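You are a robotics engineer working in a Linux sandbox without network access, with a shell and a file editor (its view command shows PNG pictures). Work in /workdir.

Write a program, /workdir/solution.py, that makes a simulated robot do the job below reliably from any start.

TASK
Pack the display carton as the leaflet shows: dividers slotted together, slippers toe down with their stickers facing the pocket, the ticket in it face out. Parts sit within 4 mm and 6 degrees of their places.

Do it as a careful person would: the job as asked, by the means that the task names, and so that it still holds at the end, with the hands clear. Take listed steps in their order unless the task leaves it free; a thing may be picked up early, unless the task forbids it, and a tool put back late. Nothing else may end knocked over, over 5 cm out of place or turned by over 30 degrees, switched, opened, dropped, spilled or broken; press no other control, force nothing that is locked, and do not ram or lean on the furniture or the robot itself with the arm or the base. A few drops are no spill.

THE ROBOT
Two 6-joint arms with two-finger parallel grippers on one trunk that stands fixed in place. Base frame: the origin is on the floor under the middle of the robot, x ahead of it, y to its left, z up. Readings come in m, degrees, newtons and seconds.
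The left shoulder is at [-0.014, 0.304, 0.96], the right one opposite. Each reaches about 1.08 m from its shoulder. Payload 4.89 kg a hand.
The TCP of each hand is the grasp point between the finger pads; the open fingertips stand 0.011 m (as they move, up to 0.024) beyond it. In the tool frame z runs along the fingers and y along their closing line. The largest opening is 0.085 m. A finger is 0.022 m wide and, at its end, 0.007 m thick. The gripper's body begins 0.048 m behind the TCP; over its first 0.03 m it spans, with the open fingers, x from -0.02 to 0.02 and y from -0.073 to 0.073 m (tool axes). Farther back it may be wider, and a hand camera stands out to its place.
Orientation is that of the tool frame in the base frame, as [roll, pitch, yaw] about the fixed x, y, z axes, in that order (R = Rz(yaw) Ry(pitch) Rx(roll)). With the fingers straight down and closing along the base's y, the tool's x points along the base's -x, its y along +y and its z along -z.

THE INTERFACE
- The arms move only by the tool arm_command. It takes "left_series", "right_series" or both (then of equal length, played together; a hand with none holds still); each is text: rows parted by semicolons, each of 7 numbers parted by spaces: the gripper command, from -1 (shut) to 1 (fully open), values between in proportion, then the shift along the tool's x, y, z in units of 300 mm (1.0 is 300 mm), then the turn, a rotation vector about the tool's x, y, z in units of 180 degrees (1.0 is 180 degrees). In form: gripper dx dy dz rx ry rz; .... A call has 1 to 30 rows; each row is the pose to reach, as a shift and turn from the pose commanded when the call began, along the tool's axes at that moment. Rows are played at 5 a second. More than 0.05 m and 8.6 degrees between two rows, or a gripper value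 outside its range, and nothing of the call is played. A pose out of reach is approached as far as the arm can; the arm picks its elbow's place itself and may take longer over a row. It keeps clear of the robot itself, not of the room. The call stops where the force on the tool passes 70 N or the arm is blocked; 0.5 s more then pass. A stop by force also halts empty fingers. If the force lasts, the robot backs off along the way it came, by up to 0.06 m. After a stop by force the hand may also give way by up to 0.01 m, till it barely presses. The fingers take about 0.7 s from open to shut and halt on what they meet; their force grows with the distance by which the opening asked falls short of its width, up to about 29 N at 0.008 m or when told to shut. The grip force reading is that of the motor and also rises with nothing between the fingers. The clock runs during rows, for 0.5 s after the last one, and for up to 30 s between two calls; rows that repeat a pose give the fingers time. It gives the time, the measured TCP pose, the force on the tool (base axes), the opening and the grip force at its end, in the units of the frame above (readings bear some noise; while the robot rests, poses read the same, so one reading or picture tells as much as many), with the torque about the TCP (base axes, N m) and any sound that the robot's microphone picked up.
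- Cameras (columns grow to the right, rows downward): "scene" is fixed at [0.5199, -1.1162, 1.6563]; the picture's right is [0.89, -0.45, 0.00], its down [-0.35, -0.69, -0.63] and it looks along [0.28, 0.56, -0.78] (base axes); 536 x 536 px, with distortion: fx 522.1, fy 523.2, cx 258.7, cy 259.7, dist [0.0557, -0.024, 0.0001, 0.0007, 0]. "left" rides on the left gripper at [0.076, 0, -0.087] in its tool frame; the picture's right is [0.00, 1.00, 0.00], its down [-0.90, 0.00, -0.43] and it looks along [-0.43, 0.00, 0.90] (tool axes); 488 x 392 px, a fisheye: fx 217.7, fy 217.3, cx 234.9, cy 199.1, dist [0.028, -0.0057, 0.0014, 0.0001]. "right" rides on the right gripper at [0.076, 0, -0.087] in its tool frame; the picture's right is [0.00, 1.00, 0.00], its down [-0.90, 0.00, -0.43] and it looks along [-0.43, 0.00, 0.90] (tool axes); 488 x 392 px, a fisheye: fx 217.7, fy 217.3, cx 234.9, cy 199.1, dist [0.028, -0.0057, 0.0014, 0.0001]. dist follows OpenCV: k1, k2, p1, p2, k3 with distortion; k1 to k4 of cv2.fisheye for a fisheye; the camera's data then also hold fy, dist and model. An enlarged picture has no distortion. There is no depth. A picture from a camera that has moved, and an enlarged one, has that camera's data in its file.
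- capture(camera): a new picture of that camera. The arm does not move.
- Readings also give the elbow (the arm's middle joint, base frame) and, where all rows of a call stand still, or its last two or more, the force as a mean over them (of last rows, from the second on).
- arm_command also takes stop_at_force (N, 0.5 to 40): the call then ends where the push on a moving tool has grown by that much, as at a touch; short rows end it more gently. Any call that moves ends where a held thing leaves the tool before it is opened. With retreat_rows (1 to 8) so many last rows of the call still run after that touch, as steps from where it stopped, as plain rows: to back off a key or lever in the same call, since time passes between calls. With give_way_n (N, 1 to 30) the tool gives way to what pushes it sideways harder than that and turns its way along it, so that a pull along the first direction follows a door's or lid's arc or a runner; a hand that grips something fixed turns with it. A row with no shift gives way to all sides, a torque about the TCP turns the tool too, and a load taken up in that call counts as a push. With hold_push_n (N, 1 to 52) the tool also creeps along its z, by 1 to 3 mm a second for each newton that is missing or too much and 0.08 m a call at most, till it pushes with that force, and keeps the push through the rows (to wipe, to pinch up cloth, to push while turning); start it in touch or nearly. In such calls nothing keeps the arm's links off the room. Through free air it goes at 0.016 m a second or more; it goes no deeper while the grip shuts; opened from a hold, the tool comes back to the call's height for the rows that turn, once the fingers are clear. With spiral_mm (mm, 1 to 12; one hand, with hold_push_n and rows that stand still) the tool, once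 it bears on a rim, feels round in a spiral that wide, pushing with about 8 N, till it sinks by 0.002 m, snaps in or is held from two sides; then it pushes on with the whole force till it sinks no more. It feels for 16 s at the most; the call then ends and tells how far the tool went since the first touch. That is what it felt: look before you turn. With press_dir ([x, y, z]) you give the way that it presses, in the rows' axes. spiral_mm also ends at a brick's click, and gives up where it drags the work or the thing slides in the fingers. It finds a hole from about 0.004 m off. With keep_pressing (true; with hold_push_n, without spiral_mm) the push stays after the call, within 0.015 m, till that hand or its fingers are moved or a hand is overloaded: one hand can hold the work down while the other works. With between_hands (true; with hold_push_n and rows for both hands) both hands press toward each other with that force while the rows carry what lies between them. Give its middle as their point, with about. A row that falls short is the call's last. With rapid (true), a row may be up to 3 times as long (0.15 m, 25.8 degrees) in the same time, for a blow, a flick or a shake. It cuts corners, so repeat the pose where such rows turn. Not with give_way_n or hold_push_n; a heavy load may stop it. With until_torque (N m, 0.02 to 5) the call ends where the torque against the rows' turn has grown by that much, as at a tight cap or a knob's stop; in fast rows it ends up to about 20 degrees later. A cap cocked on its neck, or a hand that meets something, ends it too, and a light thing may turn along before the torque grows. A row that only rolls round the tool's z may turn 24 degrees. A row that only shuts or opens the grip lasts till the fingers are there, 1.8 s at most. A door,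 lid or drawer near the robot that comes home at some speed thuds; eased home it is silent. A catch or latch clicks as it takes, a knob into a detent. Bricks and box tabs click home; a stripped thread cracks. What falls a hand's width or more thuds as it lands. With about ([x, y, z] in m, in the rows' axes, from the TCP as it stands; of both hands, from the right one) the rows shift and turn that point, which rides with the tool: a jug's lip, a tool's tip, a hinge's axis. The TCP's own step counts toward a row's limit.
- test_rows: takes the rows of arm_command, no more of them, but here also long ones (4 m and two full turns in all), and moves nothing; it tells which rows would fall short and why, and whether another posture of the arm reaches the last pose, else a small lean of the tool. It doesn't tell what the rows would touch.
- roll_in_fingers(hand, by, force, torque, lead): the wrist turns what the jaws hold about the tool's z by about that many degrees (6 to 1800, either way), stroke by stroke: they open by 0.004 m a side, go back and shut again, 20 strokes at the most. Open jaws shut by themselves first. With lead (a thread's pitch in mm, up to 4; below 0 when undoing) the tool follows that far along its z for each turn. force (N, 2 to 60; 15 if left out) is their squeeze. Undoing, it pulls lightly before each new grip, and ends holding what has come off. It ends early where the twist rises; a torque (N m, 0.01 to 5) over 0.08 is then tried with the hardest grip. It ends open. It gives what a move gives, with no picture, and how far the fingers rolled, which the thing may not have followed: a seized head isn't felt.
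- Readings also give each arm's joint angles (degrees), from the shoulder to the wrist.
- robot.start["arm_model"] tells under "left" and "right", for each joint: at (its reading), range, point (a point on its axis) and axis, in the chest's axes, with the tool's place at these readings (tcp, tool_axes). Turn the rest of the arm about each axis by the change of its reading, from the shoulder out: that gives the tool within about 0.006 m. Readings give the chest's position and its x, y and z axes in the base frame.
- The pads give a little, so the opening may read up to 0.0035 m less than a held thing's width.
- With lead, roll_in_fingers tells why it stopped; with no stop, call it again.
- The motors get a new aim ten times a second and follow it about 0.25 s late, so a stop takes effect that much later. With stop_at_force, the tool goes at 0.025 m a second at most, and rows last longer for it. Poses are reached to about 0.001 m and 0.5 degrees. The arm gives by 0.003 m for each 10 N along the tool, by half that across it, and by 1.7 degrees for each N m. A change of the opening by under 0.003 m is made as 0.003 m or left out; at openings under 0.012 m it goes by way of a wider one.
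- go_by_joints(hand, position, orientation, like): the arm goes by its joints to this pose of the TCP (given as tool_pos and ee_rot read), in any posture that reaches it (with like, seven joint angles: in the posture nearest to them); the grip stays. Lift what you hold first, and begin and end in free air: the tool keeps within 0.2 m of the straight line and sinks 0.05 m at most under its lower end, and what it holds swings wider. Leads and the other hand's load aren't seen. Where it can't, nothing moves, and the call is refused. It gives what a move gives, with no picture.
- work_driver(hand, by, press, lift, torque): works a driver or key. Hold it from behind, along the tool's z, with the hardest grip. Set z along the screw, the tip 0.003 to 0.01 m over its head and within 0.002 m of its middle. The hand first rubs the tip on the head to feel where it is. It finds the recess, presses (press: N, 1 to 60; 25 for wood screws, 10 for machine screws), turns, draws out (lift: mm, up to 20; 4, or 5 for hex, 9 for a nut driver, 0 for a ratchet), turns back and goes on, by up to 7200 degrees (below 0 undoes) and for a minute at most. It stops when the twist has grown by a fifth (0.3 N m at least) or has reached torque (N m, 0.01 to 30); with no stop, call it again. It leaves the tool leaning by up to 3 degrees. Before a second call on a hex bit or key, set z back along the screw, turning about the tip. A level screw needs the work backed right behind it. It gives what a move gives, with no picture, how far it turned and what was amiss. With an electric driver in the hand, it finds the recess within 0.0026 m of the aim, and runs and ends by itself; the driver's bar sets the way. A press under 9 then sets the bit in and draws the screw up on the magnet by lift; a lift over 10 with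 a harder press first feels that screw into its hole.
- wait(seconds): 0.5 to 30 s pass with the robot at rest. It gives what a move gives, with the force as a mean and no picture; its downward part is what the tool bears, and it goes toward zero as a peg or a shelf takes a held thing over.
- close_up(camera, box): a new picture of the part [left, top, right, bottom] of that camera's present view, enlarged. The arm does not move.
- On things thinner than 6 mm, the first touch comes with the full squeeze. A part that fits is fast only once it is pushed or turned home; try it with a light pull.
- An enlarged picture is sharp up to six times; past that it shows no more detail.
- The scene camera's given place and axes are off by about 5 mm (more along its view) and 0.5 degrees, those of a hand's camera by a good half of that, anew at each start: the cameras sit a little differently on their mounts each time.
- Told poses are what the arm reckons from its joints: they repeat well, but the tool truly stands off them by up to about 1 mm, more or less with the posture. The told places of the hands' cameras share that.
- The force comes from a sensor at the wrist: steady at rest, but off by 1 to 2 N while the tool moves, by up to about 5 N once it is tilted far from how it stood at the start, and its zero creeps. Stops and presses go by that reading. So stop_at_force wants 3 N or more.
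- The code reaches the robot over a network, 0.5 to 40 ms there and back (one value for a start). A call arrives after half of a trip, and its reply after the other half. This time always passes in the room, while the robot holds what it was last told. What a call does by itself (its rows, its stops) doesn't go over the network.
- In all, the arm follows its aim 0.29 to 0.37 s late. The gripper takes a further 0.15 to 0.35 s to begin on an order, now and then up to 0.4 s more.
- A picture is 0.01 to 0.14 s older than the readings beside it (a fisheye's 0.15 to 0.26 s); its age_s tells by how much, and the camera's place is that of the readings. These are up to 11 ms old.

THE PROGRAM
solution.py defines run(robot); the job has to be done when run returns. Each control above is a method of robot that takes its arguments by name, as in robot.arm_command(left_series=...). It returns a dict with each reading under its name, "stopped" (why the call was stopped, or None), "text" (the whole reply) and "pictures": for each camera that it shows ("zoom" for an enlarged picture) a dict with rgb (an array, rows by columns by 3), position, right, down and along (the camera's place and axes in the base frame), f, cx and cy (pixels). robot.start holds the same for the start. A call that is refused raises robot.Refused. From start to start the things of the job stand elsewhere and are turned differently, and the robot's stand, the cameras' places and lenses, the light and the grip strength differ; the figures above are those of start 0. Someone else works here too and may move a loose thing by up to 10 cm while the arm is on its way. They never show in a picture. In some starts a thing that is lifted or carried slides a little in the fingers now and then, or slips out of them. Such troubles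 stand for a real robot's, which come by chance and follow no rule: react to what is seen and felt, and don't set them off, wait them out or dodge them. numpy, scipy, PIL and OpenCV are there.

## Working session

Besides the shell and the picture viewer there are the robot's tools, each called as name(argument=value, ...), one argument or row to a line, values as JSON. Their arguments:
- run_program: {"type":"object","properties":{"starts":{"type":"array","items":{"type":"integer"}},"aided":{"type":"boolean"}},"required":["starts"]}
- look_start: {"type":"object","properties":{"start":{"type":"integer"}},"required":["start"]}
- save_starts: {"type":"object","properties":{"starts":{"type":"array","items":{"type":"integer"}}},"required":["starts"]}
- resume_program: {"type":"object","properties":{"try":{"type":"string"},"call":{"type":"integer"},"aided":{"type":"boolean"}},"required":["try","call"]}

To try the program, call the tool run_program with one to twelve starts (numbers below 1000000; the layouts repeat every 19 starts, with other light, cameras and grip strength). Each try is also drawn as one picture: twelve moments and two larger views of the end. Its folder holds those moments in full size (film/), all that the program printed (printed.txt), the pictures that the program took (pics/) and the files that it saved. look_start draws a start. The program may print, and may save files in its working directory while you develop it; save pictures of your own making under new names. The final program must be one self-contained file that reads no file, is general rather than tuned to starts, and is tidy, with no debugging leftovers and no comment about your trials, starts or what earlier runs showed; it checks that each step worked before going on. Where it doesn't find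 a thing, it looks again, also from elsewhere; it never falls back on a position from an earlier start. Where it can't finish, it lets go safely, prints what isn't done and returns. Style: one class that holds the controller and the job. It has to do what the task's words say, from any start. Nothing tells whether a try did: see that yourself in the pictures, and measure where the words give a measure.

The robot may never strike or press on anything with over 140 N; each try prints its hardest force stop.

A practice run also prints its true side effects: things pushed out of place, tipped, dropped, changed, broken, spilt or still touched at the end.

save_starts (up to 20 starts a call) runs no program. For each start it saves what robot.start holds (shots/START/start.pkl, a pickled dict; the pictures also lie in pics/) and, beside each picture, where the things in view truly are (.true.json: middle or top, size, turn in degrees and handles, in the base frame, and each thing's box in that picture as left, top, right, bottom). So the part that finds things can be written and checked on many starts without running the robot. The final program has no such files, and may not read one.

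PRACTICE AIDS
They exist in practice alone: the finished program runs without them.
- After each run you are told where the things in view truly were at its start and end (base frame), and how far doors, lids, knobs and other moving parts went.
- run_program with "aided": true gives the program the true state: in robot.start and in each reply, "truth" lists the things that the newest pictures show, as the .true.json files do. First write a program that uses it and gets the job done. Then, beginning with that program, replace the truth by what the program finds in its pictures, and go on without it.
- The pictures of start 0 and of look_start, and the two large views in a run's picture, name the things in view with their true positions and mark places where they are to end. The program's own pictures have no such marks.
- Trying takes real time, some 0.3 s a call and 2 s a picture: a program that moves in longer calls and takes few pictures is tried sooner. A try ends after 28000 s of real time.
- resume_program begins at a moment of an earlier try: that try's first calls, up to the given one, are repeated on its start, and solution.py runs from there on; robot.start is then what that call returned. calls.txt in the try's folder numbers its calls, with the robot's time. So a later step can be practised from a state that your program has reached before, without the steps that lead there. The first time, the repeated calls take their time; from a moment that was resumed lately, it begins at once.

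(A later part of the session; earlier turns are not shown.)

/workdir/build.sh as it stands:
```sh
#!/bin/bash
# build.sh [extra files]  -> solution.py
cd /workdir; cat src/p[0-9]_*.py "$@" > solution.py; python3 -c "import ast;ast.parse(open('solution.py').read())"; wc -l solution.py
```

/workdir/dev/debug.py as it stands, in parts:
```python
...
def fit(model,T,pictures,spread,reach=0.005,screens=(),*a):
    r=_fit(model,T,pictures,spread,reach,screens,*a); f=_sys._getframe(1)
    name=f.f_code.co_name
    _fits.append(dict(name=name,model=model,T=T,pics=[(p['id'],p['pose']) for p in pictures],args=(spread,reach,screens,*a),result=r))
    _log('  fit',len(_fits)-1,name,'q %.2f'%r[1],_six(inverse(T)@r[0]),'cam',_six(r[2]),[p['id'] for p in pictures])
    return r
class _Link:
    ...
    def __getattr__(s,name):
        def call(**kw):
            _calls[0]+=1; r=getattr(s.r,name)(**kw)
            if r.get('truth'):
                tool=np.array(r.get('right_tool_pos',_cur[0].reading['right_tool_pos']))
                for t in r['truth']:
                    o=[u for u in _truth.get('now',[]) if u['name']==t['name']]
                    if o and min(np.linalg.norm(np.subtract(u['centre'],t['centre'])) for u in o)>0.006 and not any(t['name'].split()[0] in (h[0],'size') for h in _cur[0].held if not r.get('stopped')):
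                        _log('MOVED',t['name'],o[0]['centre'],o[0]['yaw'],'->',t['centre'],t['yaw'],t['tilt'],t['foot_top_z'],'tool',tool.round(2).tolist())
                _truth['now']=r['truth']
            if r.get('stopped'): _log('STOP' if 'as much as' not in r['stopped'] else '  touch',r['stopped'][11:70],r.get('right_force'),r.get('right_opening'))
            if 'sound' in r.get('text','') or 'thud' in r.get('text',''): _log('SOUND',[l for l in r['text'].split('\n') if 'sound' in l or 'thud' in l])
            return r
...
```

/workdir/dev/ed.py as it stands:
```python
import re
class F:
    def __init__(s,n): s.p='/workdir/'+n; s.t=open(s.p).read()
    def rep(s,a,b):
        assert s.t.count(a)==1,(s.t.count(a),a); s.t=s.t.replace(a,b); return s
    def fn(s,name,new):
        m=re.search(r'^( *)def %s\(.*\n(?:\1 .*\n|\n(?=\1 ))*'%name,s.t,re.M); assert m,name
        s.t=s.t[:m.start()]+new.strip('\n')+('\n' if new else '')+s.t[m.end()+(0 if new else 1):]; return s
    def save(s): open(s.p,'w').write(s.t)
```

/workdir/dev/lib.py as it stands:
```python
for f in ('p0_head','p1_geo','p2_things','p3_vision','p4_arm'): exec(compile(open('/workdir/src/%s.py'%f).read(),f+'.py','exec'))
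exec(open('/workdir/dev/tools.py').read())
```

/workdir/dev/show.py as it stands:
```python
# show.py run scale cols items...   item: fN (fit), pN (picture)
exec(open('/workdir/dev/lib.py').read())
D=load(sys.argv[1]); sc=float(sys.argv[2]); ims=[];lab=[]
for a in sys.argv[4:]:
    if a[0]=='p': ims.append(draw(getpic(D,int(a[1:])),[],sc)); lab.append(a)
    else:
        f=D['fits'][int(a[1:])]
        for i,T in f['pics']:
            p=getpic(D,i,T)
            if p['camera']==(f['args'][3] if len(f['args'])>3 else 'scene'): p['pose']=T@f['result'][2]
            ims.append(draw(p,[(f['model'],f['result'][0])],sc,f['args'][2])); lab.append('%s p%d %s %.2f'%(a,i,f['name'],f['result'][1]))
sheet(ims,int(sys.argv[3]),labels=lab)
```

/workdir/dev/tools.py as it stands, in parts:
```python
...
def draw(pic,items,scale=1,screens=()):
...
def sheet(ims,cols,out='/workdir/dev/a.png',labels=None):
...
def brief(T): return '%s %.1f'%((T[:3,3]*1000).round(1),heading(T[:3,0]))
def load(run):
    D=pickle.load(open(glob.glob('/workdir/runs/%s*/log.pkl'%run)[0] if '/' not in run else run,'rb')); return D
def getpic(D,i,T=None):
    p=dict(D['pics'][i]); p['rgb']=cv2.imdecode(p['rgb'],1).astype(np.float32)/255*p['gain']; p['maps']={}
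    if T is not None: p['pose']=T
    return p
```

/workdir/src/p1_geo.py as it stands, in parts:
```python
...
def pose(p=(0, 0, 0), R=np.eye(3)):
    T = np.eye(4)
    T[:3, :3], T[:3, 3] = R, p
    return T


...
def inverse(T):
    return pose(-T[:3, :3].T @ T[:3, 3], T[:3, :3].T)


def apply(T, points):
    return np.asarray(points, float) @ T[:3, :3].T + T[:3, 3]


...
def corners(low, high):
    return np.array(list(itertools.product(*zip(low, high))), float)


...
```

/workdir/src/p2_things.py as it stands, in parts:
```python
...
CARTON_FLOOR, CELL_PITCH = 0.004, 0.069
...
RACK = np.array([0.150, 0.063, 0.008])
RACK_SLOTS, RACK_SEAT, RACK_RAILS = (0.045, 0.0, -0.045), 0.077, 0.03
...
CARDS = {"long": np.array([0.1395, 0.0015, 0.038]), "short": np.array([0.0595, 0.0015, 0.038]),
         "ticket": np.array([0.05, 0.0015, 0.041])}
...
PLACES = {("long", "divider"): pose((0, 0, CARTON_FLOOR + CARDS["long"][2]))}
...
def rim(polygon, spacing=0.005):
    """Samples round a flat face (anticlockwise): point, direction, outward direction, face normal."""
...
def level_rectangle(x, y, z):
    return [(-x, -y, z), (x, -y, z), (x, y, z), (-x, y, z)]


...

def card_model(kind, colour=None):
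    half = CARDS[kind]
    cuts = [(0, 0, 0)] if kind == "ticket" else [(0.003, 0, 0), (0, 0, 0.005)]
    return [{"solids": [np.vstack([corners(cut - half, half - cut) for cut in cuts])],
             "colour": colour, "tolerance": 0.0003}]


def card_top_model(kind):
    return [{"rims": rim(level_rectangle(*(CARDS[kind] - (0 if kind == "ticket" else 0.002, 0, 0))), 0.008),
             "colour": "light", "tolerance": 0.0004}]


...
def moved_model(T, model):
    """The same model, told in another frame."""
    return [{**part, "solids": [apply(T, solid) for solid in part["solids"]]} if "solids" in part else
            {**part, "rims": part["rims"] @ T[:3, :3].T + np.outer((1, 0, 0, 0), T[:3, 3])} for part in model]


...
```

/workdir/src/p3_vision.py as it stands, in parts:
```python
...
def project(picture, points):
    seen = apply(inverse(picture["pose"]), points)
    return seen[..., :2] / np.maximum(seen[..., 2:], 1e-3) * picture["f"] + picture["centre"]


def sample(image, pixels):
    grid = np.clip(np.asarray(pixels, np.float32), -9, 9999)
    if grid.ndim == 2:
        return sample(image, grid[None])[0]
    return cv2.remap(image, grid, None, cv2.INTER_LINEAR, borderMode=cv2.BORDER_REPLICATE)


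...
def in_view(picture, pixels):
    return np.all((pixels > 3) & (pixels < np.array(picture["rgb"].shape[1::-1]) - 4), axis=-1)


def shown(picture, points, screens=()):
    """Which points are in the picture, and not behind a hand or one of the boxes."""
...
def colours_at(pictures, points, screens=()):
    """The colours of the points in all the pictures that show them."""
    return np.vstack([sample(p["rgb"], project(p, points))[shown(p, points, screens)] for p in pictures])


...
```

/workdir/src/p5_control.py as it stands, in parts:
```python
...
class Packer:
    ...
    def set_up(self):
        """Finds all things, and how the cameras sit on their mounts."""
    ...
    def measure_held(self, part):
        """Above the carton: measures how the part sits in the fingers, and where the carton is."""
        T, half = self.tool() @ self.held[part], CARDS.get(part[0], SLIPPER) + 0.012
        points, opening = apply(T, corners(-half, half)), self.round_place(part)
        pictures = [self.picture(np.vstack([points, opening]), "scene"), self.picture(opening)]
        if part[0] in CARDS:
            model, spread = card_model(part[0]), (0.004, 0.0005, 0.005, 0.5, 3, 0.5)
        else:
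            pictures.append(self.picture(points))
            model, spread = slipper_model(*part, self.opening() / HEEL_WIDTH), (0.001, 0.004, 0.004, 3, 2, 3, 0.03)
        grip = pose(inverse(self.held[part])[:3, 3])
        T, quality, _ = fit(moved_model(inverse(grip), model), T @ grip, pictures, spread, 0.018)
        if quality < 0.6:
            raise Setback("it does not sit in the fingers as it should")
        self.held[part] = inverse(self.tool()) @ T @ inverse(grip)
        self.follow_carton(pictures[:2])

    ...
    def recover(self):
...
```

View /workdir/dev/a.png

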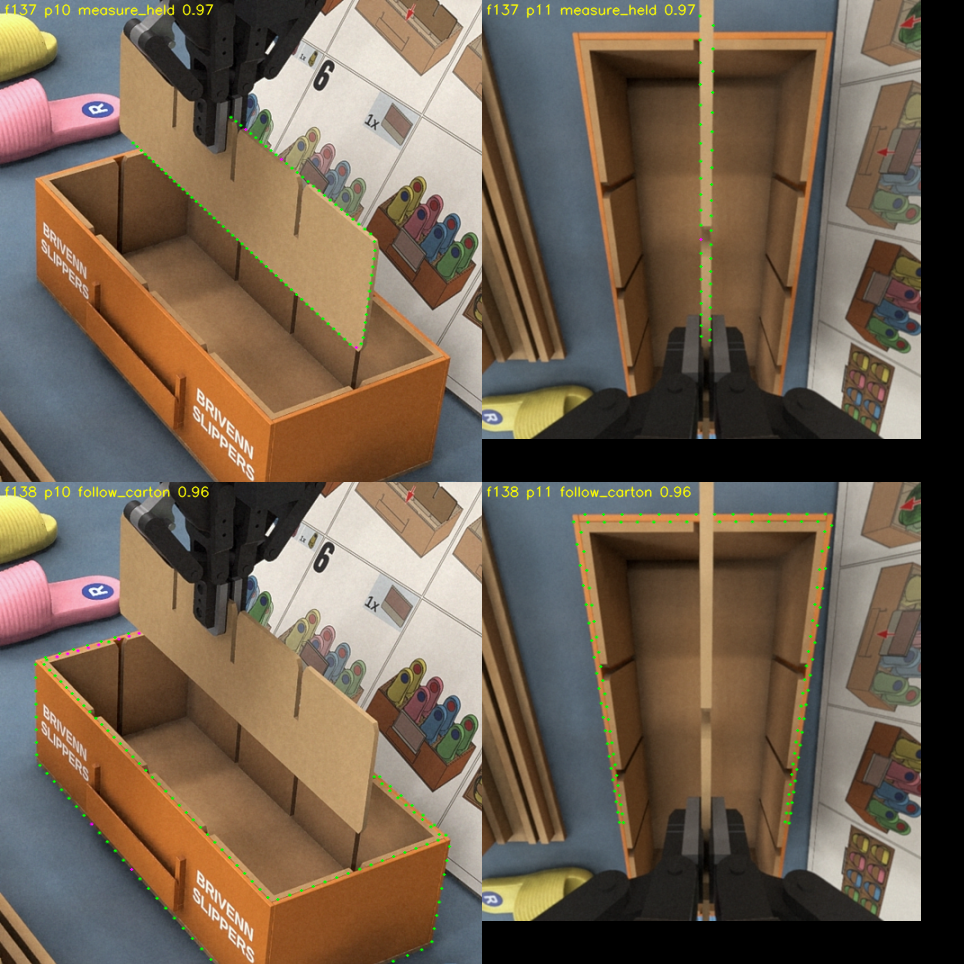

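```bash
cd /workdir && cat > dev/q.py <<'E'
exec(open('/workdir/dev/lib.py').read())
D=load('014')
f=D['fits'][137]
p=getpic(D,11,f['pics'][1][1]); s=getpic(D,10)
c=np.vstack(f['model'][0]['solids']).mean(0); T=f['T']@pose(c)
xs=np.arange(0.062,0.0765,0.0005)
for sg in (1,-1):
  pts=apply(T,np.c_[sg*xs,0*xs,0*xs+0.038]); 
  px=project(p,pts)
  if in_view(p,px).all():
    for dy in (-2,0,2): print(sg,(sample(p['rgb'],px+(dy,0)).mean(1)*100).round().astype(int))
print((xs*1000).round(1))
a=cv2.resize(p['rgb'][230:300,215:285],None,fx=6,fy=6,interpolation=cv2.INTER_CUBIC)
b=cv2.resize(s['rgb'][175:245,300:370],None,fx=6,fy=6,interpolation=cv2.INTER_CUBIC)
sheet([a,b],2)
E
python3 dev/q.py; grep -E "STOP|SOUND" runs/014_start2/out.txt | cut -c1-150 | head -20; grep -E "measure_held q" runs/014_start2/out.txt runs/013_start0/out.txt | cut -c1-120
```

```text
-1 [57 58 57 56 52 52 50 50 49 47 46 45 43 41 39 39 39 39 39 39 38 38 38 55 59 58 58 58 58]
-1 [60 61 60 60 55 54 53 54 53 50 48 46 44 42 39 37 36 35 34 34 34 37 39 57 61 60 60 61 61]
-1 [60 61 59 59 56 55 53 53 52 49 47 46 44 40 37 36 35 35 33 32 34 39 42 57 60 61 60 60 60]
[62.  62.5 63.  63.5 64.  64.5 65.  65.5 66.  66.5 67.  67.5 68.  68.5 69.  69.5 70.  70.5 71.  71.5 72.  72.5 73.  73.5 74.  74.5 75.  75.5 76. ]
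  260 c154 STOP row 1 (right hand): the held thing left the tool; the comma [-2.9, 0.1, 2.9] 0.0349
  282 c175 SOUND ['heard: thud']
runs/014_start2/out.txt:   59 c27   fit 137 measure_held q 0.97 [-2.9  0.6  0.9 -0.3 -0.4 -0.2] cam [ 0.2 -0.1  0.   0. 
runs/014_start2/out.txt:   66 c34   fit 139 measure_held q 0.98 [-0.9  0.3 -0.4  0.  -0.1  0.1] cam [ 0.1 -0.1  0.   0. 
runs/014_start2/out.txt:   74 c41   fit 141 measure_held q 0.96 [-2.7 -0.2 -0.3 -0.  -6.6 -0.1] cam [ 0.2 -0.1  0.   0. 
runs/014_start2/out.txt:   94 c52   fit 143 measure_held q 0.93 [ 0.2  0.2  0.1 -0.1 -0.2 -0.4] cam [ 0.1 -0.3  0.   0. 
runs/014_start2/out.txt:  104 c59   fit 145 measure_held q 0.90 [-0.2 -0.1  0.  -0.   0.  -0. ] cam [ 0.1 -0.2  0.   0. 
runs/014_start2/out.txt:  114 c66   fit 147 measure_held q 0.95 [-0.1  0.3  0.1 -0.  -0.  -0. ] cam [ 0.1 -0.2  0.   0. 
runs/014_start2/out.txt:  137 c77   fit 149 measure_held q 1.00 [ 0.4  0.2  0.8 -0.1  0.1 -0.4] cam [ 0.1 -0.2  0.   0. 
runs/014_start2/out.txt:  145 c84   fit 151 measure_held q 0.98 [-0.  -0.   0.2 -0.1  0.   0.1] cam [ 0.1 -0.2  0.   0. 
runs/014_start2/out.txt:  154 c91   fit 153 measure_held q 0.98 [-0.2  0.  -0.3  0.   0.1  0. ] cam [ 0.  -0.2  0.   0. 
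runs/014_start2/out.txt:  175 c102   fit 155 measure_held q 0.83 [-0.5  0.  -0.2 -0.1  0.2 -0.2] cam [-0.2 -0.1  0.   0.
runs/014_start2/out.txt:  183 c109   fit 157 measure_held q 0.95 [ 0.5  0.2 -0.3 -0.1  0.  -0.1] cam [ 0.  -0.1  0.   0.
runs/014_start2/out.txt:  190 c116   fit 159 measure_held q 0.98 [-0.  -0.2  0.1 -0.   0.1  0.1] cam [-0.1 -0.1  0.   0.
runs/014_start2/out.txt:  221 c131   fit 162 measure_held q 0.94 [-0.1 -0.8 -1.3  0.3  0.6 -0.4] cam [-0.2 -0.6  0.   0.
runs/014_start2/out.txt:  231 c139   fit 164 measure_held q 0.95 [ 0.1  0.2 -0.2  0.2  0.2  0. ] cam [-0.2 -0.6  0.   0.
runs/014_start2/out.txt:  242 c147   fit 166 measure_held q 0.96 [ 0.3 -0.4 -0.   0.4 -0.1  0. ] cam [-0.3 -0.7  0.   0.
runs/014_start2/out.txt:  271 c161   fit 169 measure_held q 0.91 [ 0.  -0.3 -1.1  0.1 -0.2 -0.2] cam [-0.4 -0.6  0.   0.
runs/014_start2/out.txt:  276 c167   fit 171 measure_held q 0.90 [ 0.1  0.  -0.3  0.1  0.1 -0. ] cam [-0.4 -0.5  0.   0.
runs/014_start2/out.txt:  281 c173   fit 173 measure_held q 0.94 [ 0.2 -0.2  0.1 -0.   0.  -0. ] cam [-0.4 -0.6  0.   0.
runs/014_start2/out.txt:  302 c184   fit 176 measure_held q 0.89 [-0.1 -0.4 -2.1  0.2  0.1 -0.5] cam [-0.6  0.   0.   0.
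runs/014_start2/out.txt:  307 c190   fit 178 measure_held q 0.88 [-0.3 -0.1 -0.3  0.  -0.5 -0.1] cam [-0.4  0.2  0.   0.
runs/014_start2/out.txt:  312 c196   fit 180 measure_held q 0.87 [ 0.2 -0.1 -0.   0.  -0.6 -0. ] cam [-0.4  0.1  0.   0.
runs/014_start2/out.txt:  336 c208   fit 183 measure_held q 0.87 [ 0.1 -0.7 -2.   0.4  0.7 -0.2] cam [-0.5 -0.3  0.   0.
runs/014_start2/out.txt:  341 c214   fit 185 measure_held q 0.88 [ 0.1  0.   0.3  0.1  0.2 -0. ] cam [-0.5 -0.3  0.   0.
runs/014_start2/out.txt:  346 c220   fit 187 measure_held q 0.91 [-0.1 -0.1 -0.2 -0.   0.2 -0.1] cam [-0.6 -0.4  0.   0.
runs/014_start2/out.txt:  371 c232   fit 190 measure_held q 0.86 [ 0.  -0.7 -1.7  0.4 -0.7 -0.2] cam [-0.4 -0.4  0.   0.
runs/014_start2/out.txt:  376 c238   fit 192 measure_held q 0.87 [ 0.   0.2  0.4 -0.1 -0.4 -0. ] cam [-0.9 -0.3  0.   0.
runs/014_start2/out.txt:  380 c244   fit 194 measure_held q 0.85 [-0.2  0.1 -0.4  0.1 -0.7  0. ] cam [-0.6 -0.5  0.   0.
runs/014_start2/out.txt:  436 c269   fit 200 measure_held q 0.90 [-0.   0.1 -2.1  1.4 -0.8  0. ] cam [-0.4 -0.6  0.   0.
runs/014_start2/out.txt:  441 c275   fit 202 measure_held q 0.87 [-0.3 -0.3  0.   0.1 -0.3  0. ] cam [-0.4 -0.7  0.   0.
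runs/014_start2/out.txt:  446 c281   fit 204 measure_held q 0.87 [-0.1  0.4 -0.4  0.   0.1  0. ] cam [-0.2 -0.5  0.   0.
runs/014_start2/out.txt:  468 c292   fit 207 measure_held q 0.92 [ 0.1 -0.2 -1.1  0.5 -0.3 -0.1] cam [-0.2 -0.5  0.   0.
runs/014_start2/out.txt:  473 c298   fit 209 measure_held q 0.94 [ 0.1 -0.1 -0.1  0.   0.2 -0. ] cam [-0.3 -0.5  0.   0.
runs/014_start2/out.txt:  478 c304   fit 211 measure_held q 0.92 [ 0.1  0.1 -0.1 -0.  -0.   0.1] cam [-0.3 -0.7  0.   0.
runs/013_start0/out.txt:   56 c26   fit 138 measure_held q 0.97 [ 1.4  0.1 -0.4  0.1 -0.2  0.1] cam [0.3 0.1 0.  0.  0. 
runs/013_start0/out.txt:   79 c39   fit 142 measure_held q 0.95 [ 0.4 -0.5 -0.6  0.1  0.5 -0.3] cam [ 0.3 -0.   0.   0. 
runs/013_start0/out.txt:  102 c52   fit 146 measure_held q 0.96 [ 1.  -0.5 -0.1  0.   0.1 -0.2] cam [0.3 0.  0.  0.  0. 
runs/013_start0/out.txt:  125 c65   fit 150 measure_held q 0.97 [ 0.2 -0.4  0.6  0.   0.7 -0.2] cam [ 0.3 -0.   0.   0. 
runs/013_start0/out.txt:  152 c80   fit 155 measure_held q 0.78 [-1.5  0.5  8.5  4.4  0.3 -2.5] cam [2.2 0.3 0.  0.  0. 
runs/013_start0/out.txt:  183 c96   fit 160 measure_held q 0.77 [-1.  -0.5  7.6  1.2  0.4  0.9] cam [2.3 1.4 0.  0.  0. 
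runs/013_start0/out.txt:  214 c112   fit 165 measure_held q 0.78 [-0.4 -0.7  8.1  1.2  0.2  0.9] cam [2.6 1.3 0.  0.  0.
```

View /workdir/dev/a.png

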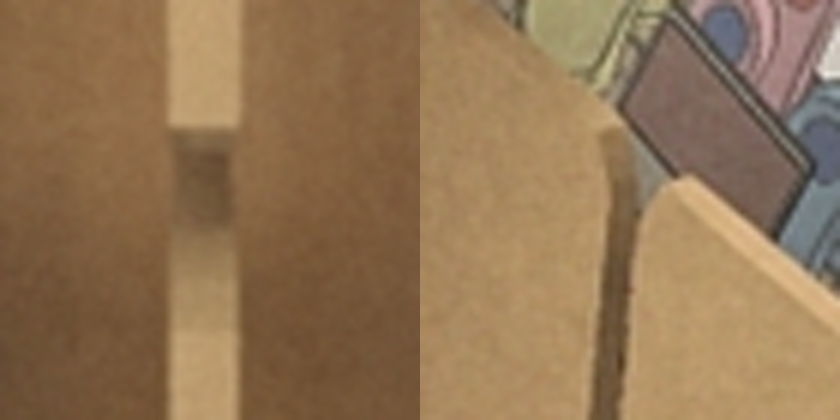

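```bash
cd /workdir && cat > dev/q.py <<'E'
exec(open('/workdir/dev/lib.py').read())
ims=[]
for run,ks in (('014',(143,149,155,207)),('013',(142,146,150))):
  D=load(run)
  for k in ks:
    f=D['fits'][k]
    p=getpic(D,*f['pics'][1]); S=np.vstack(f['model'][0]['solids']); c=S.mean(0); half=(S-c).max(0); T=f['T']@pose(c)
    xs=half[0]+np.arange(-0.005,0.0031,0.0005)
    for sg in (1,-1):
      pts=apply(T,np.c_[sg*xs,0*xs,0*xs+half[2]]); px=project(p,pts)
      if shown(p,pts).all():
        print(k,half[0],sg,(sample(p['rgb'],px).mean(1)*100).round().astype(int)); u,v=px[10].astype(int)
        ims.append(cv2.resize(p['rgb'][max(v-30,0):v+30,u-30:u+30],(150,150),interpolation=cv2.INTER_CUBIC))
print(np.arange(-5,3.1,.5))
sheet(ims,7)
E
python3 dev/q.py; grep -E "SETBACK|PLACED|  touch|close_on|opening" runs/014_start2/out.txt | sed -n 30,80p | cut -c1-150
```

```text
143 0.0595 -1 [43 43 44 47 51 48 49 49 49 49 48 48 47 47 47 46 47]
149 0.0595 -1 [47 45 57 54 53 53 54 52 53 54 53 53 53 53 53 53 52]
155 0.0595 -1 [40 41 40 48 47 46 46 47 46 46 45 45 45 45 45 46 46]
207 0.019322714018691588 1 [60 59 54 64 68 66 66 66 67 67 67 68 68 70 69 71 70]
207 0.019322714018691588 -1 [52 55 56 60 62 63 64 64 67 66 68 68 69 70 69 71 70]
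142 0.05950000000000001 1 [34 35 34 34 33 34 20  4  6  6  7  8  8  7  7  7  7]
146 0.0595 1 [36 36 36 37 37 37 37 12  4  5  4  4  3  3  2  2  3]
150 0.0595 1 [34 34 34 34 33 34 35 22  7  9  8  8  7  6  5  4  3]
[-5.  -4.5 -4.  -3.5 -3.  -2.5 -2.  -1.5 -1.  -0.5  0.   0.5  1.   1.5  2.   2.5  3. ]
  186 c111 SETBACK in put_in ('short', 'divider 3') it did not go all the way in (stopped in row 1 (right hand): the force on the tool changed by as m
  192 c118   touch row 1 (right hand): the force on the tool changed by as muc [0.4, 0.6, 1.2] 0.0027
  193 c118 SETBACK in put_in ('short', 'divider 3') it did not go all the way in (stopped in row 1 (right hand): the force on the tool changed by as m
  204 c122 close_on ('left', 'green') 0.018 0.048
  210 c124   opening 30.0 23.1
  223 c133   touch row 6 (right hand): the force on the tool changed by as muc [-2.7, 0.2, 0.7] 0.03
  226 c133 SETBACK in put_in ('left', 'green') it did not go all the way in (stopped in row 6 (right hand): the force on the tool changed by as much a
  233 c141   touch row 7 (right hand): the force on the tool changed by as muc [-2.7, -0.2, 1.1] 0.03
  237 c141 SETBACK in put_in ('left', 'green') it did not go all the way in (stopped in row 7 (right hand): the force on the tool changed by as much a
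  244 c149   touch row 6 (right hand): the force on the tool changed by as muc [-2.9, -0.1, 0.8] 0.03
  248 c149 SETBACK in put_in ('left', 'green') it did not go all the way in (stopped in row 6 (right hand): the force on the tool changed by as much a
  256 c152 close_on ('left', 'blue') 0.018 0.048
  262 c155   opening 29.6 24.7
  271 c161 SETBACK in measure_held ('left', 'blue') the carton is not where it was
  276 c167 SETBACK in measure_held ('left', 'blue') the carton is not where it was
  281 c173 SETBACK in measure_held ('left', 'blue') the carton is not where it was
  288 c176 close_on ('left', 'pink') 0.018 0.048
  294 c178   opening 29.6 24.7
  302 c184 SETBACK in measure_held ('left', 'pink') the carton is not where it was
  307 c190 SETBACK in measure_held ('left', 'pink') the carton is not where it was
  312 c196 SETBACK in measure_held ('left', 'pink') the carton is not where it was
  321 c200 close_on ('left', 'yellow') 0.018 0.048
  327 c202   opening 30.9 25.1
  336 c208 SETBACK in measure_held ('left', 'yellow') the carton is not where it was
  341 c214 SETBACK in measure_held ('left', 'yellow') the carton is not where it was
  346 c220 SETBACK in measure_held ('left', 'yellow') the carton is not where it was
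  356 c224 close_on ('right', 'yellow') 0.018 0.048
  361 c226   opening 30.0 24.7
  371 c232 SETBACK in measure_held ('right', 'yellow') the carton is not where it was
  376 c238 SETBACK in measure_held ('right', 'yellow') the carton is not where it was
  380 c244 SETBACK in measure_held ('right', 'yellow') the carton is not where it was
  391 c248 close_on ('right', 'pink') 0.015 0.064
  391 c249   touch row 2 (right hand): the force on the tool changed by as muc [0.3, 1.2, 2.1] 0.0853
  393 c249 SETBACK in close_on ('right', 'pink') the fingers met something on their way in
  398 c252 close_on ('right', 'pink') 0.015 0.064
  398 c253   touch row 2 (right hand): the force on the tool changed by as muc [-0.7, 1.3, 3.8] 0.0853
  400 c253 SETBACK in close_on ('right', 'pink') the fingers met something on their way in
  404 c256 close_on ('right', 'pink') 0.015 0.064
  404 c257   touch row 2 (right hand): the force on the tool changed by as muc [0.5, 0.9, 1.4] 0.0853
  407 c257 SETBACK in close_on ('right', 'pink') the fingers met something on their way in
  422 c261 close_on ('right', 'blue') 0.018 0.048
  428 c263   opening 30.0 23.6
  436 c269 SETBACK in measure_held ('right', 'blue') the carton is not where it was
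  441 c275 SETBACK in measure_held ('right', 'blue') the carton is not where it was
  446 c281 SETBACK in measure_held ('right', 'blue') the carton is not where it was
  454 c284 close_on ('right', 'green') 0.018 0.048
  460 c286   opening 29.6 26.0
  468 c292 SETBACK in measure_held ('right', 'green') the carton is not where it was
  473 c298 SETBACK in measure_held ('right', 'green') the carton is not where it was
  478 c304 SETBACK in measure_held ('right', 'green') the carton is not where it was
  485 c306 close_on ('ticket', 'card') 0.001 0.006
```

View /workdir/dev/a.png

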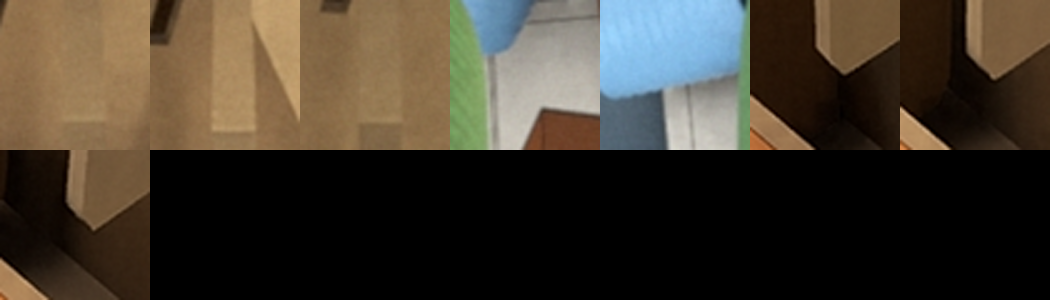

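```bash
cd /workdir && python3 dev/show.py 014 0.9 2 f149
```

```text
(no output)
```

View /workdir/dev/a.png

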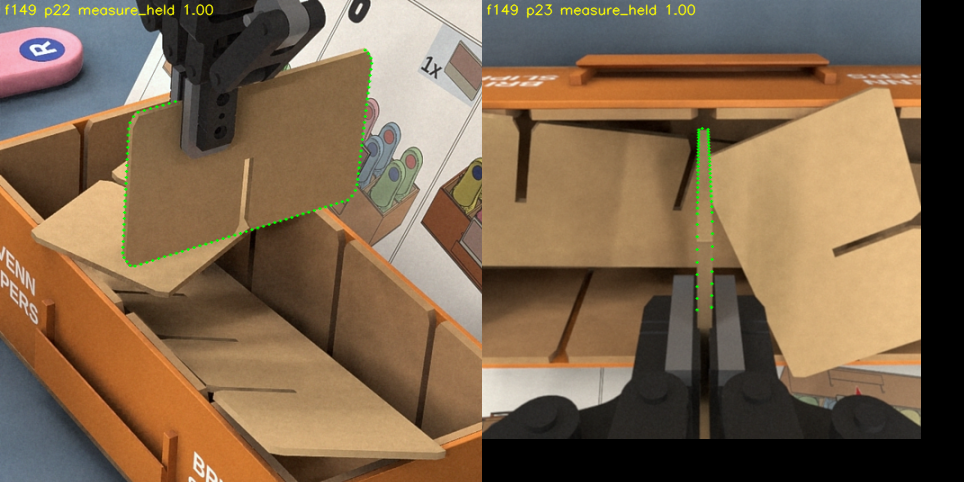

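```bash
cd /workdir && cat > dev/q.py <<'E'
exec(open('/workdir/dev/ed.py').read())
F('src/p2_things.py').fn('card_model','''
def card_model(kind, colour=None):
    half = CARDS[kind]
    cuts = [(0, 0, 0)] if kind == "ticket" else [(0.003, 0, 0), (0, 0, 0.005)]
    outline = {"solids": [np.vstack([corners(cut - half, half - cut) for cut in cuts])],
               "colour": colour, "tolerance": 0.0003}
    slots = {"rims": np.array([((k * CELL_PITCH + side * 0.0048, y, half[2]), (0, 1, 0), (-side, 0, 0), (0, 0, 1))
                               for k in (-1, 0, 1) for side in (-1, 1) for y in np.linspace(-0.001, 0.001, 6)]),
             "colour": "light", "tolerance": 0.0002}
    return [outline, slots] if kind == "long" else [outline]
''').save()
F('src/p5_control.py').fn('pack','''
    def persist(self, step, *arguments):
        """Tries a step until it works, looking round again after each setback. Tells whether it did."""
        for _ in range(4):
            try:
                step(*arguments)
                return True
            except Setback:
                self.recover()
        return False

    def pack(self):
        self.set_up()
        for part in PLACES:
            if not self.persist(self.pack_part, part) and (self.held or part[0] in CARDS):
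                break
''').save()
F('dev/debug.py').rep("for h in _cur[0].held if not r.get('stopped'))","for h in _cur[0].held if 'left the' not in (r.get('stopped') or ''))").save()
E
python3 dev/q.py; cat > dev/q.py <<'E'
exec(open('/workdir/dev/lib.py').read())
for run,ks in (('014',(137,139,141)),('013',(138,))):
  D=load(run)
  for k in ks:
    f=D['fits'][k]; ps=[getpic(D,*a) for a in f['pics']]
    c=np.vstack(f['model'][0]['solids']).mean(0)
    T,q,cam=fit(moved_model(pose(c),card_model('long')),f['T'],ps,*f['args'])
    print(k,brief(T@pose(c)),q,cam[:3,3]*1000,[(t['centre']) for t in ps[0]['truth'] if t['name'] in('long divider',)])
E
python3 dev/q.py; ./build.sh dev/debug.py
```

```text
137 [ 909.9 -448.6  887.6] -90.6 0.9166666666666666 [ 0.33 -0.12  0.  ] [[0.909, -0.448, 0.886]]
139 [ 909.8 -450.9  885.5] -90.2 0.9404761904761905 [ 0.46 -0.16  0.  ] [[0.909, -0.451, 0.884]]
141 [ 910.4 -456.8  888.9] -90.7 0.9209039548022598 [ 0.6  -0.15  0.  ] [[0.91, -0.457, 0.888]]
138 [ 914.7 -484.3  887.8] 104.1 0.9703703703703703 [0.31 0.14 0.  ] [[0.915, -0.485, 0.887]]
1127 solution.py
```

run_program(
  starts=[2,0],
  aided=true,
)

```text
start 2: the program ran to its end; ended at 174 s after 86 calls; force stops 0; side effects: none; picture: runs/015_start2/film.png
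truly, at the start (base frame, m): display carton middle [0.905, -0.449, 0.782], turned -90.0 degrees; long divider middle [0.738, -0.42, 0.786], turned -90.0 degrees; size ticket middle [0.648, -0.497, 0.789], turned -90.0 degrees; short divider middle [0.693, -0.343, 0.786], turned -90.0 degrees; short divider middle [0.693, -0.497, 0.786], turned -90.0 degrees; short divider middle [0.648, -0.343, 0.786], turned -90.0 degrees; left yellow toddler slipper middle [0.939, -0.024, 0.766], turned -78.0 degrees; right yellow toddler slipper middle [0.706, -0.645, 0.766], turned -85.0 degrees; left pink toddler slipper middle [0.73, -0.783, 0.766], turned -22.0 degrees; right pink toddler slipper middle [0.937, -0.137, 0.766], turned 84.0 degrees; left blue toddler slipper middle [0.903, -0.661, 0.766], turned -84.0 degrees; right blue toddler slipper middle [0.746, -0.159, 0.766], turned -74.0 degrees; left green toddler slipper middle [0.7, -0.03, 0.766], turned -94.0 degrees; right green toddler slipper middle [1.047, -0.765, 0.766], turned -97.0 degrees; hinge pin middle [0.679, 0.16, 0.757], turned -90.0 degrees; cartridge fuse middle [0.675, 0.234, 0.759], turned -90.0 degrees
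truly, at the end (base frame, m): display carton middle [0.906, -0.448, 0.782], turned -90.0 degrees; long divider middle [0.91, -0.448, 0.782], turned -91.0 degrees; size ticket middle [0.648, -0.497, 0.789], turned -90.0 degrees; short divider middle [0.693, -0.343, 0.786], turned -90.0 degrees; short divider middle [0.693, -0.497, 0.786], turned -90.0 degrees; short divider middle [0.91, -0.379, 0.782], turned 0.0 degrees; left yellow toddler slipper middle [0.939, -0.024, 0.766], turned -78.0 degrees; right yellow toddler slipper middle [0.706, -0.645, 0.766], turned -85.0 degrees; left pink toddler slipper middle [0.73, -0.783, 0.766], turned -22.0 degrees; right pink toddler slipper middle [0.937, -0.137, 0.766], turned 84.0 degrees; left blue toddler slipper middle [0.903, -0.661, 0.766], turned -84.0 degrees; right blue toddler slipper middle [0.746, -0.159, 0.766], turned -74.0 degrees; left green toddler slipper middle [0.7, -0.03, 0.766], turned -94.0 degrees; right green toddler slipper middle [1.047, -0.765, 0.766], turned -97.0 degrees; fuse cap middle [0.835, 0.12, 0.754], turned -90.0 degrees; timer knob middle [0.77, 0.12, 0.749], turned -90.0 degrees

start 0: the program ran to its end; ended at 172 s after 79 calls; force stops 0; side effects: none; picture: runs/015_start0/film.png
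truly, at the start (base frame, m): display carton middle [0.912, -0.486, 0.782], turned -76.0 degrees; long divider middle [0.738, -0.47, 0.786], turned -90.0 degrees; size ticket middle [0.648, -0.547, 0.789], turned -90.0 degrees; short divider middle [0.693, -0.393, 0.786], turned -90.0 degrees; short divider middle [0.693, -0.547, 0.786], turned -90.0 degrees; short divider middle [0.648, -0.393, 0.786], turned -90.0 degrees; left yellow toddler slipper middle [0.995, -0.104, 0.766], turned 106.0 degrees; right yellow toddler slipper middle [0.711, -0.688, 0.766], turned -86.0 degrees; left pink toddler slipper middle [0.696, -0.821, 0.766], turned -77.0 degrees; right pink toddler slipper middle [0.9, -0.258, 0.766], turned 71.0 degrees; left blue toddler slipper middle [0.899, -0.699, 0.766], turned -93.0 degrees; right blue toddler slipper middle [0.724, -0.268, 0.766], turned -91.0 degrees; left green toddler slipper middle [0.724, -0.132, 0.766], turned 70.0 degrees; right green toddler slipper middle [0.911, -0.831, 0.766], turned -58.0 degrees; hinge pin middle [0.679, 0.11, 0.757], turned -90.0 degrees; cartridge fuse middle [0.675, 0.184, 0.759], turned -90.0 degrees
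truly, at the end (base frame, m): display carton middle [0.913, -0.486, 0.782], turned -76.0 degrees; long divider middle [0.917, -0.485, 0.782], turned -76.0 degrees; size ticket middle [0.648, -0.547, 0.789], turned -90.0 degrees; short divider middle [0.693, -0.393, 0.786], turned -90.0 degrees; short divider middle [0.693, -0.547, 0.786], turned -90.0 degrees; short divider middle [0.901, -0.418, 0.782], turned 14.0 degrees; left yellow toddler slipper middle [0.995, -0.104, 0.766], turned 106.0 degrees; right yellow toddler slipper middle [0.711, -0.688, 0.766], turned -86.0 degrees; left pink toddler slipper middle [0.696, -0.821, 0.766], turned -77.0 degrees; right pink toddler slipper middle [0.9, -0.258, 0.766], turned 71.0 degrees; left blue toddler slipper middle [0.899, -0.699, 0.766], turned -93.0 degrees; right blue toddler slipper middle [0.724, -0.268, 0.766], turned -91.0 degrees; left green toddler slipper middle [0.724, -0.132, 0.766], turned 70.0 degrees; right green toddler slipper middle [0.911, -0.831, 0.766], turned -58.0 degrees; fuse cap middle [0.835, 0.07, 0.754], turned -90.0 degrees; timer knob middle [0.77, 0.07, 0.749], turned -90.0 degrees
```

```bash
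cd /workdir && python3 dev/sum.py 015 | head -30; grep -n "misplacement q" runs/015_start2/out.txt | cut -c1-140;  python3 dev/show.py 015_start2 0.9 2 f$(grep "misplacement q" runs/015_start2/out.txt | sed -n 2p | awk '{print $4}')
```

```text
== 015_start0 172 c79 cpu persist 36
   99 c47 SETBACK in pack_part (short, divider 2) it is not found
   110 c55 SETBACK in pack_part (short, divider 2) it is not found
   131 c63 SETBACK in pack_part (short, divider 2) it is not found
   151 c71 SETBACK in pack_part (short, divider 2) it is not found
   placed Ld 0.9/0 Sd 0.3/0
== 015_start2 174 c86 cpu persist 35
   86 c43 SETBACK in put_in (short, divider 1) it did not go all the way in (stopped in row 1 (right hand): the force on the tool changed by as much as was asked; the comman
   100 c54 SETBACK in pack_part (short, divider 2) it is not found
   112 c62 SETBACK in pack_part (short, divider 2) it is not found
   133 c70 SETBACK in pack_part (short, divider 2) it is not found
   153 c78 SETBACK in pack_part (short, divider 2) it is not found
   placed Ld 0.4/0 Sd 0.3/1
calibrate median 0.82 0.75@2:21 0.79@0:21 0.85@2:39 1.00@0:39
measure_held median 0.93 0.87@0:137 0.93@0:141 0.93@2:137 0.97@2:143 0.99@2:141
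follow_carton median 0.95 0.93@2:144 0.94@2:145 0.95@2:138 0.95@2:139 0.95@2:142
misplacement median 0.96 0.94@0:140 0.95@2:140 0.97@2:146 1.00@0:144
160:   69 c33   fit 140 misplacement q 0.95 [ 0.2  0.   0.3 -0.   0.2 -0.1] cam [-0.2 -0.1  0.   0.   0.   0. ] [12, 13]
183:  100 c54   fit 146 misplacement q 0.97 [-0.1  0.1  0.3 -0.   0.2  0.5] cam [0.2 0.1 0.  0.  0.  0. ] [18, 19]
```

View /workdir/dev/a.png

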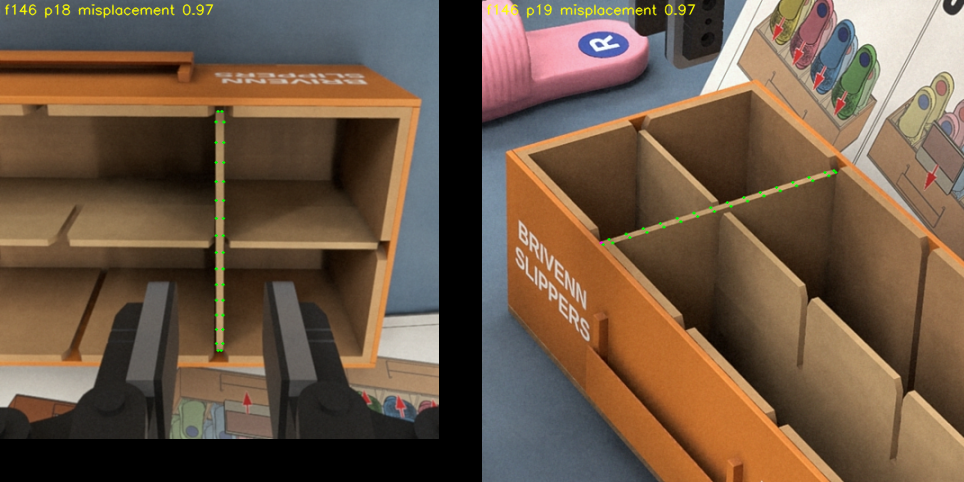

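```bash
cd /workdir && grep -n "find_cards" runs/015_start2/out.txt runs/015_start0/out.txt | cut -c1-140; sed -n 161,184p runs/015_start2/out.txt | cut -c1-150; sed -n '/^def card_model/,/^def slipper_model/p' src/p2_things.py
```

```text
runs/015_start2/out.txt:37:   27 c14 find_cards
runs/015_start2/out.txt:38:   35 c18   fit 32 find_cards q 0.76 [ 0.   0.6  0.   0.   0.  -0. ] cam [0. 0. 0. 0. 0. 0.] [7, 8]
runs/015_start2/out.txt:39:   35 c18   fit 33 find_cards q 0.93 [-0.2  0.5  0.4  0.   0.  -0.1] cam [0. 0. 0. 0. 0. 0.] [7, 8]
runs/015_start2/out.txt:40:   35 c18   fit 34 find_cards q 0.42 [ 0.   3.7  0.   0.   0.  -0. ] cam [0. 0. 0. 0. 0. 0.] [7, 8]
runs/015_start2/out.txt:41:   35 c18   fit 35 find_cards q 0.86 [-3.   0.4  0.6  0.   0.  -0.1] cam [0. 0. 0. 0. 0. 0.] [7, 8]
runs/015_start2/out.txt:42:   35 c18   fit 36 find_cards q 0.39 [ 0.   2.9  0.   0.   0.  -0. ] cam [0. 0. 0. 0. 0. 0.] [7, 8]
runs/015_start2/out.txt:43:   35 c18   fit 37 find_cards q 0.88 [ 0.1  0.3  0.6  0.   0.  -0.1] cam [0. 0. 0. 0. 0. 0.] [7, 8]
runs/015_start2/out.txt:44:   35 c18   fit 38 find_cards q 1.00 [-0.2  0.3  0.7  0.   0.  -0.1] cam [0. 0. 0. 0. 0. 0.] [7, 8]
runs/015_start0/out.txt:37:   28 c14 find_cards
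runs/015_start0/out.txt:38:   36 c18   fit 32 find_cards q 0.74 [ 0.   0.6  0.   0.   0.  -0. ] cam [0. 0. 0. 0. 0. 0.] [7, 8]
runs/015_start0/out.txt:39:   36 c18   fit 33 find_cards q 0.92 [0.7 0.4 0.3 0.  0.  0.1] cam [0. 0. 0. 0. 0. 0.] [7, 8]
runs/015_start0/out.txt:40:   36 c18   fit 34 find_cards q 0.40 [ 0.   3.7  0.   0.   0.  -0. ] cam [0. 0. 0. 0. 0. 0.] [7, 8]
runs/015_start0/out.txt:41:   36 c18   fit 35 find_cards q 0.88 [-3.3  0.1  0.7  0.   0.   0.1] cam [0. 0. 0. 0. 0. 0.] [7, 8]
runs/015_start0/out.txt:42:   36 c18   fit 36 find_cards q 0.28 [ 0.  -0.6  0.   0.   0.  -0. ] cam [0. 0. 0. 0. 0. 0.] [7, 8]
runs/015_start0/out.txt:43:   36 c18   fit 37 find_cards q 0.98 [1.2 0.3 0.5 0.  0.  0.1] cam [0. 0. 0. 0. 0. 0.] [7, 8]
runs/015_start0/out.txt:44:   36 c18   fit 38 find_cards q 0.98 [ 1.  -0.   0.6  0.   0.   0.1] cam [0. 0. 0. 0. 0. 0.] [7, 8]
   69 c33 PLACED ('long', 'divider') [ 0.2  0.   0.3 -0.   0.2 -0.1]
   69 c33 persist ('short', 'divider 1')
   69 c33 pack_part ('short', 'divider 1')
   69 c33 take_card ('short', 'divider 1')
   72 c34 close_on ('short', 'divider 1') 0.001 0.006
   76 c36   opening 2.7 22.9
   78 c37 put_in ('short', 'divider 1')
   83 c39 measure_held ('short', 'divider 1')
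   83 c41   fit 141 measure_held q 0.99 [ 0.8 -0.1  0.1 -0.1 -0.2 -0.4] cam [-0.  -0.3  0.   0.   0.   0. ] [14, 15]
   83 c41   fit 142 follow_carton q 0.95 [-0.4  0.4  0.3  0.   0.   0. ] cam [ 0.2 -0.1  0.   0.   0.   0. ] [14, 15]
   85 c43   touch row 1 (right hand): the force on the tool changed by as muc [0.2, -0.5, 0.2] 0.0027
   86 c43 SETBACK in put_in ('short', 'divider 1') it did not go all the way in (stopped in row 1 (right hand): the force on the tool changed by as mu
   86 c43 recover
   88 c44 pack_part ('short', 'divider 1')
   88 c44 put_in ('short', 'divider 1')
   90 c46 measure_held ('short', 'divider 1')
   90 c48   fit 143 measure_held q 0.97 [-0.2 -0.   0.   0.  -0.1 -0.1] cam [ 0.  -0.2  0.   0.   0.   0. ] [16, 17]
   90 c48   fit 144 follow_carton q 0.93 [-0.7  0.5  0.2  0.   0.  -0.1] cam [ 0.1 -0.   0.   0.   0.   0. ] [16, 17]
   92 c50   touch row 6 (right hand): the force on the tool changed by as muc [0.1, 0.1, 1.1] 0.0027
   97 c50 release 0.022
  100 c54   fit 145 follow_carton q 0.94 [-0.3  0.4  0.1  0.   0.   0. ] cam [0.3 0.1 0.  0.  0.  0. ] [18, 19]
  100 c54 misplacement ('short', 'divider 1')
  100 c54   fit 146 misplacement q 0.97 [-0.1  0.1  0.3 -0.   0.2  0.5] cam [0.2 0.1 0.  0.  0.  0. ] [18, 19]
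  100 c54 PLACED ('short', 'divider 1') [-0.1 -0.1  0.3 -0.2 -0.   0.5]
def card_model(kind, colour=None):
    half = CARDS[kind]
    cuts = [(0, 0, 0)] if kind == "ticket" else [(0.003, 0, 0), (0, 0, 0.005)]
    outline = {"solids": [np.vstack([corners(cut - half, half - cut) for cut in cuts])],
               "colour": colour, "tolerance": 0.0003}
    slots = {"rims": np.array([((k * CELL_PITCH + side * 0.0048, y, half[2]), (0, 1, 0), (-side, 0, 0), (0, 0, 1))
                               for k in (-1, 0, 1) for side in (-1, 1) for y in np.linspace(-0.001, 0.001, 6)]),
             "colour": "light", "tolerance": 0.0002}
    return [outline, slots] if kind == "long" else [outline]


def card_top_model(kind):
    return [{"rims": rim(level_rectangle(*(CARDS[kind] - (0 if kind == "ticket" else 0.002, 0, 0))), 0.008),
             "colour": "light", "tolerance": 0.0004}]


def slipper_model(foot, colour, squash=1.0):
```

```bash
cd /workdir && cat > dev/q.py <<'E'
exec(open('/workdir/dev/lib.py').read())
middle = [{"rims": rim(level_rectangle(0.016, 0.0015, CARDS['long'][2]), 0.002), "colour": "light", "tolerance": 0.0002}]
for run in ('013','014','015_start0','015_start2'):
  D=load(run)
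  fs=[f for f in D['fits'] if f['name']=='find_cards']
  ps=[getpic(D,*a) for a in fs[0]['pics']]
  rack=fs[0]['T']@inverse(pose((0,0.045,RACK[2]+0.076)))
  for y in RACK_SLOTS:
    T,q,_=fit(card_top_model('long'),rack@pose((0,y,RACK[2]+0.038)),ps,(0.005,0.002,0.0005,0,0,1),0.008)
    xs=np.r_[np.linspace(-0.014,-0.008,5),np.linspace(0.008,0.014,5)]
    b=colours_at(ps[:1],apply(T,np.c_[xs,0*xs,0*xs+0.038])).mean()/colours_at(ps[:1],apply(T,np.c_[xs*3,0*xs,0*xs+0.038])).mean()
    print(run,y,round(q,2),round(fit(middle,T,ps,(0,0.0001,0,0,0,0),0.002)[1],2),round(b,2))
sheet([draw(p,[],0.8) for p in ps],2)
E
python3 dev/q.py
```

```text
013 0.045 0.92 0.74 1.0
013 0.0 0.87 0.31 0.41
013 -0.045 0.7 0.33 0.67
014 0.045 0.93 0.75 0.99
014 0.0 0.86 0.28 0.37
014 -0.045 0.7 0.22 0.61
015_start0 0.045 0.92 0.76 1.0
015_start0 0.0 0.88 0.31 0.42
015_start0 -0.045 0.71 0.29 0.66
015_start2 0.045 0.93 0.74 0.99
015_start2 0.0 0.86 0.28 0.37
015_start2 -0.045 0.71 0.22 0.59
```

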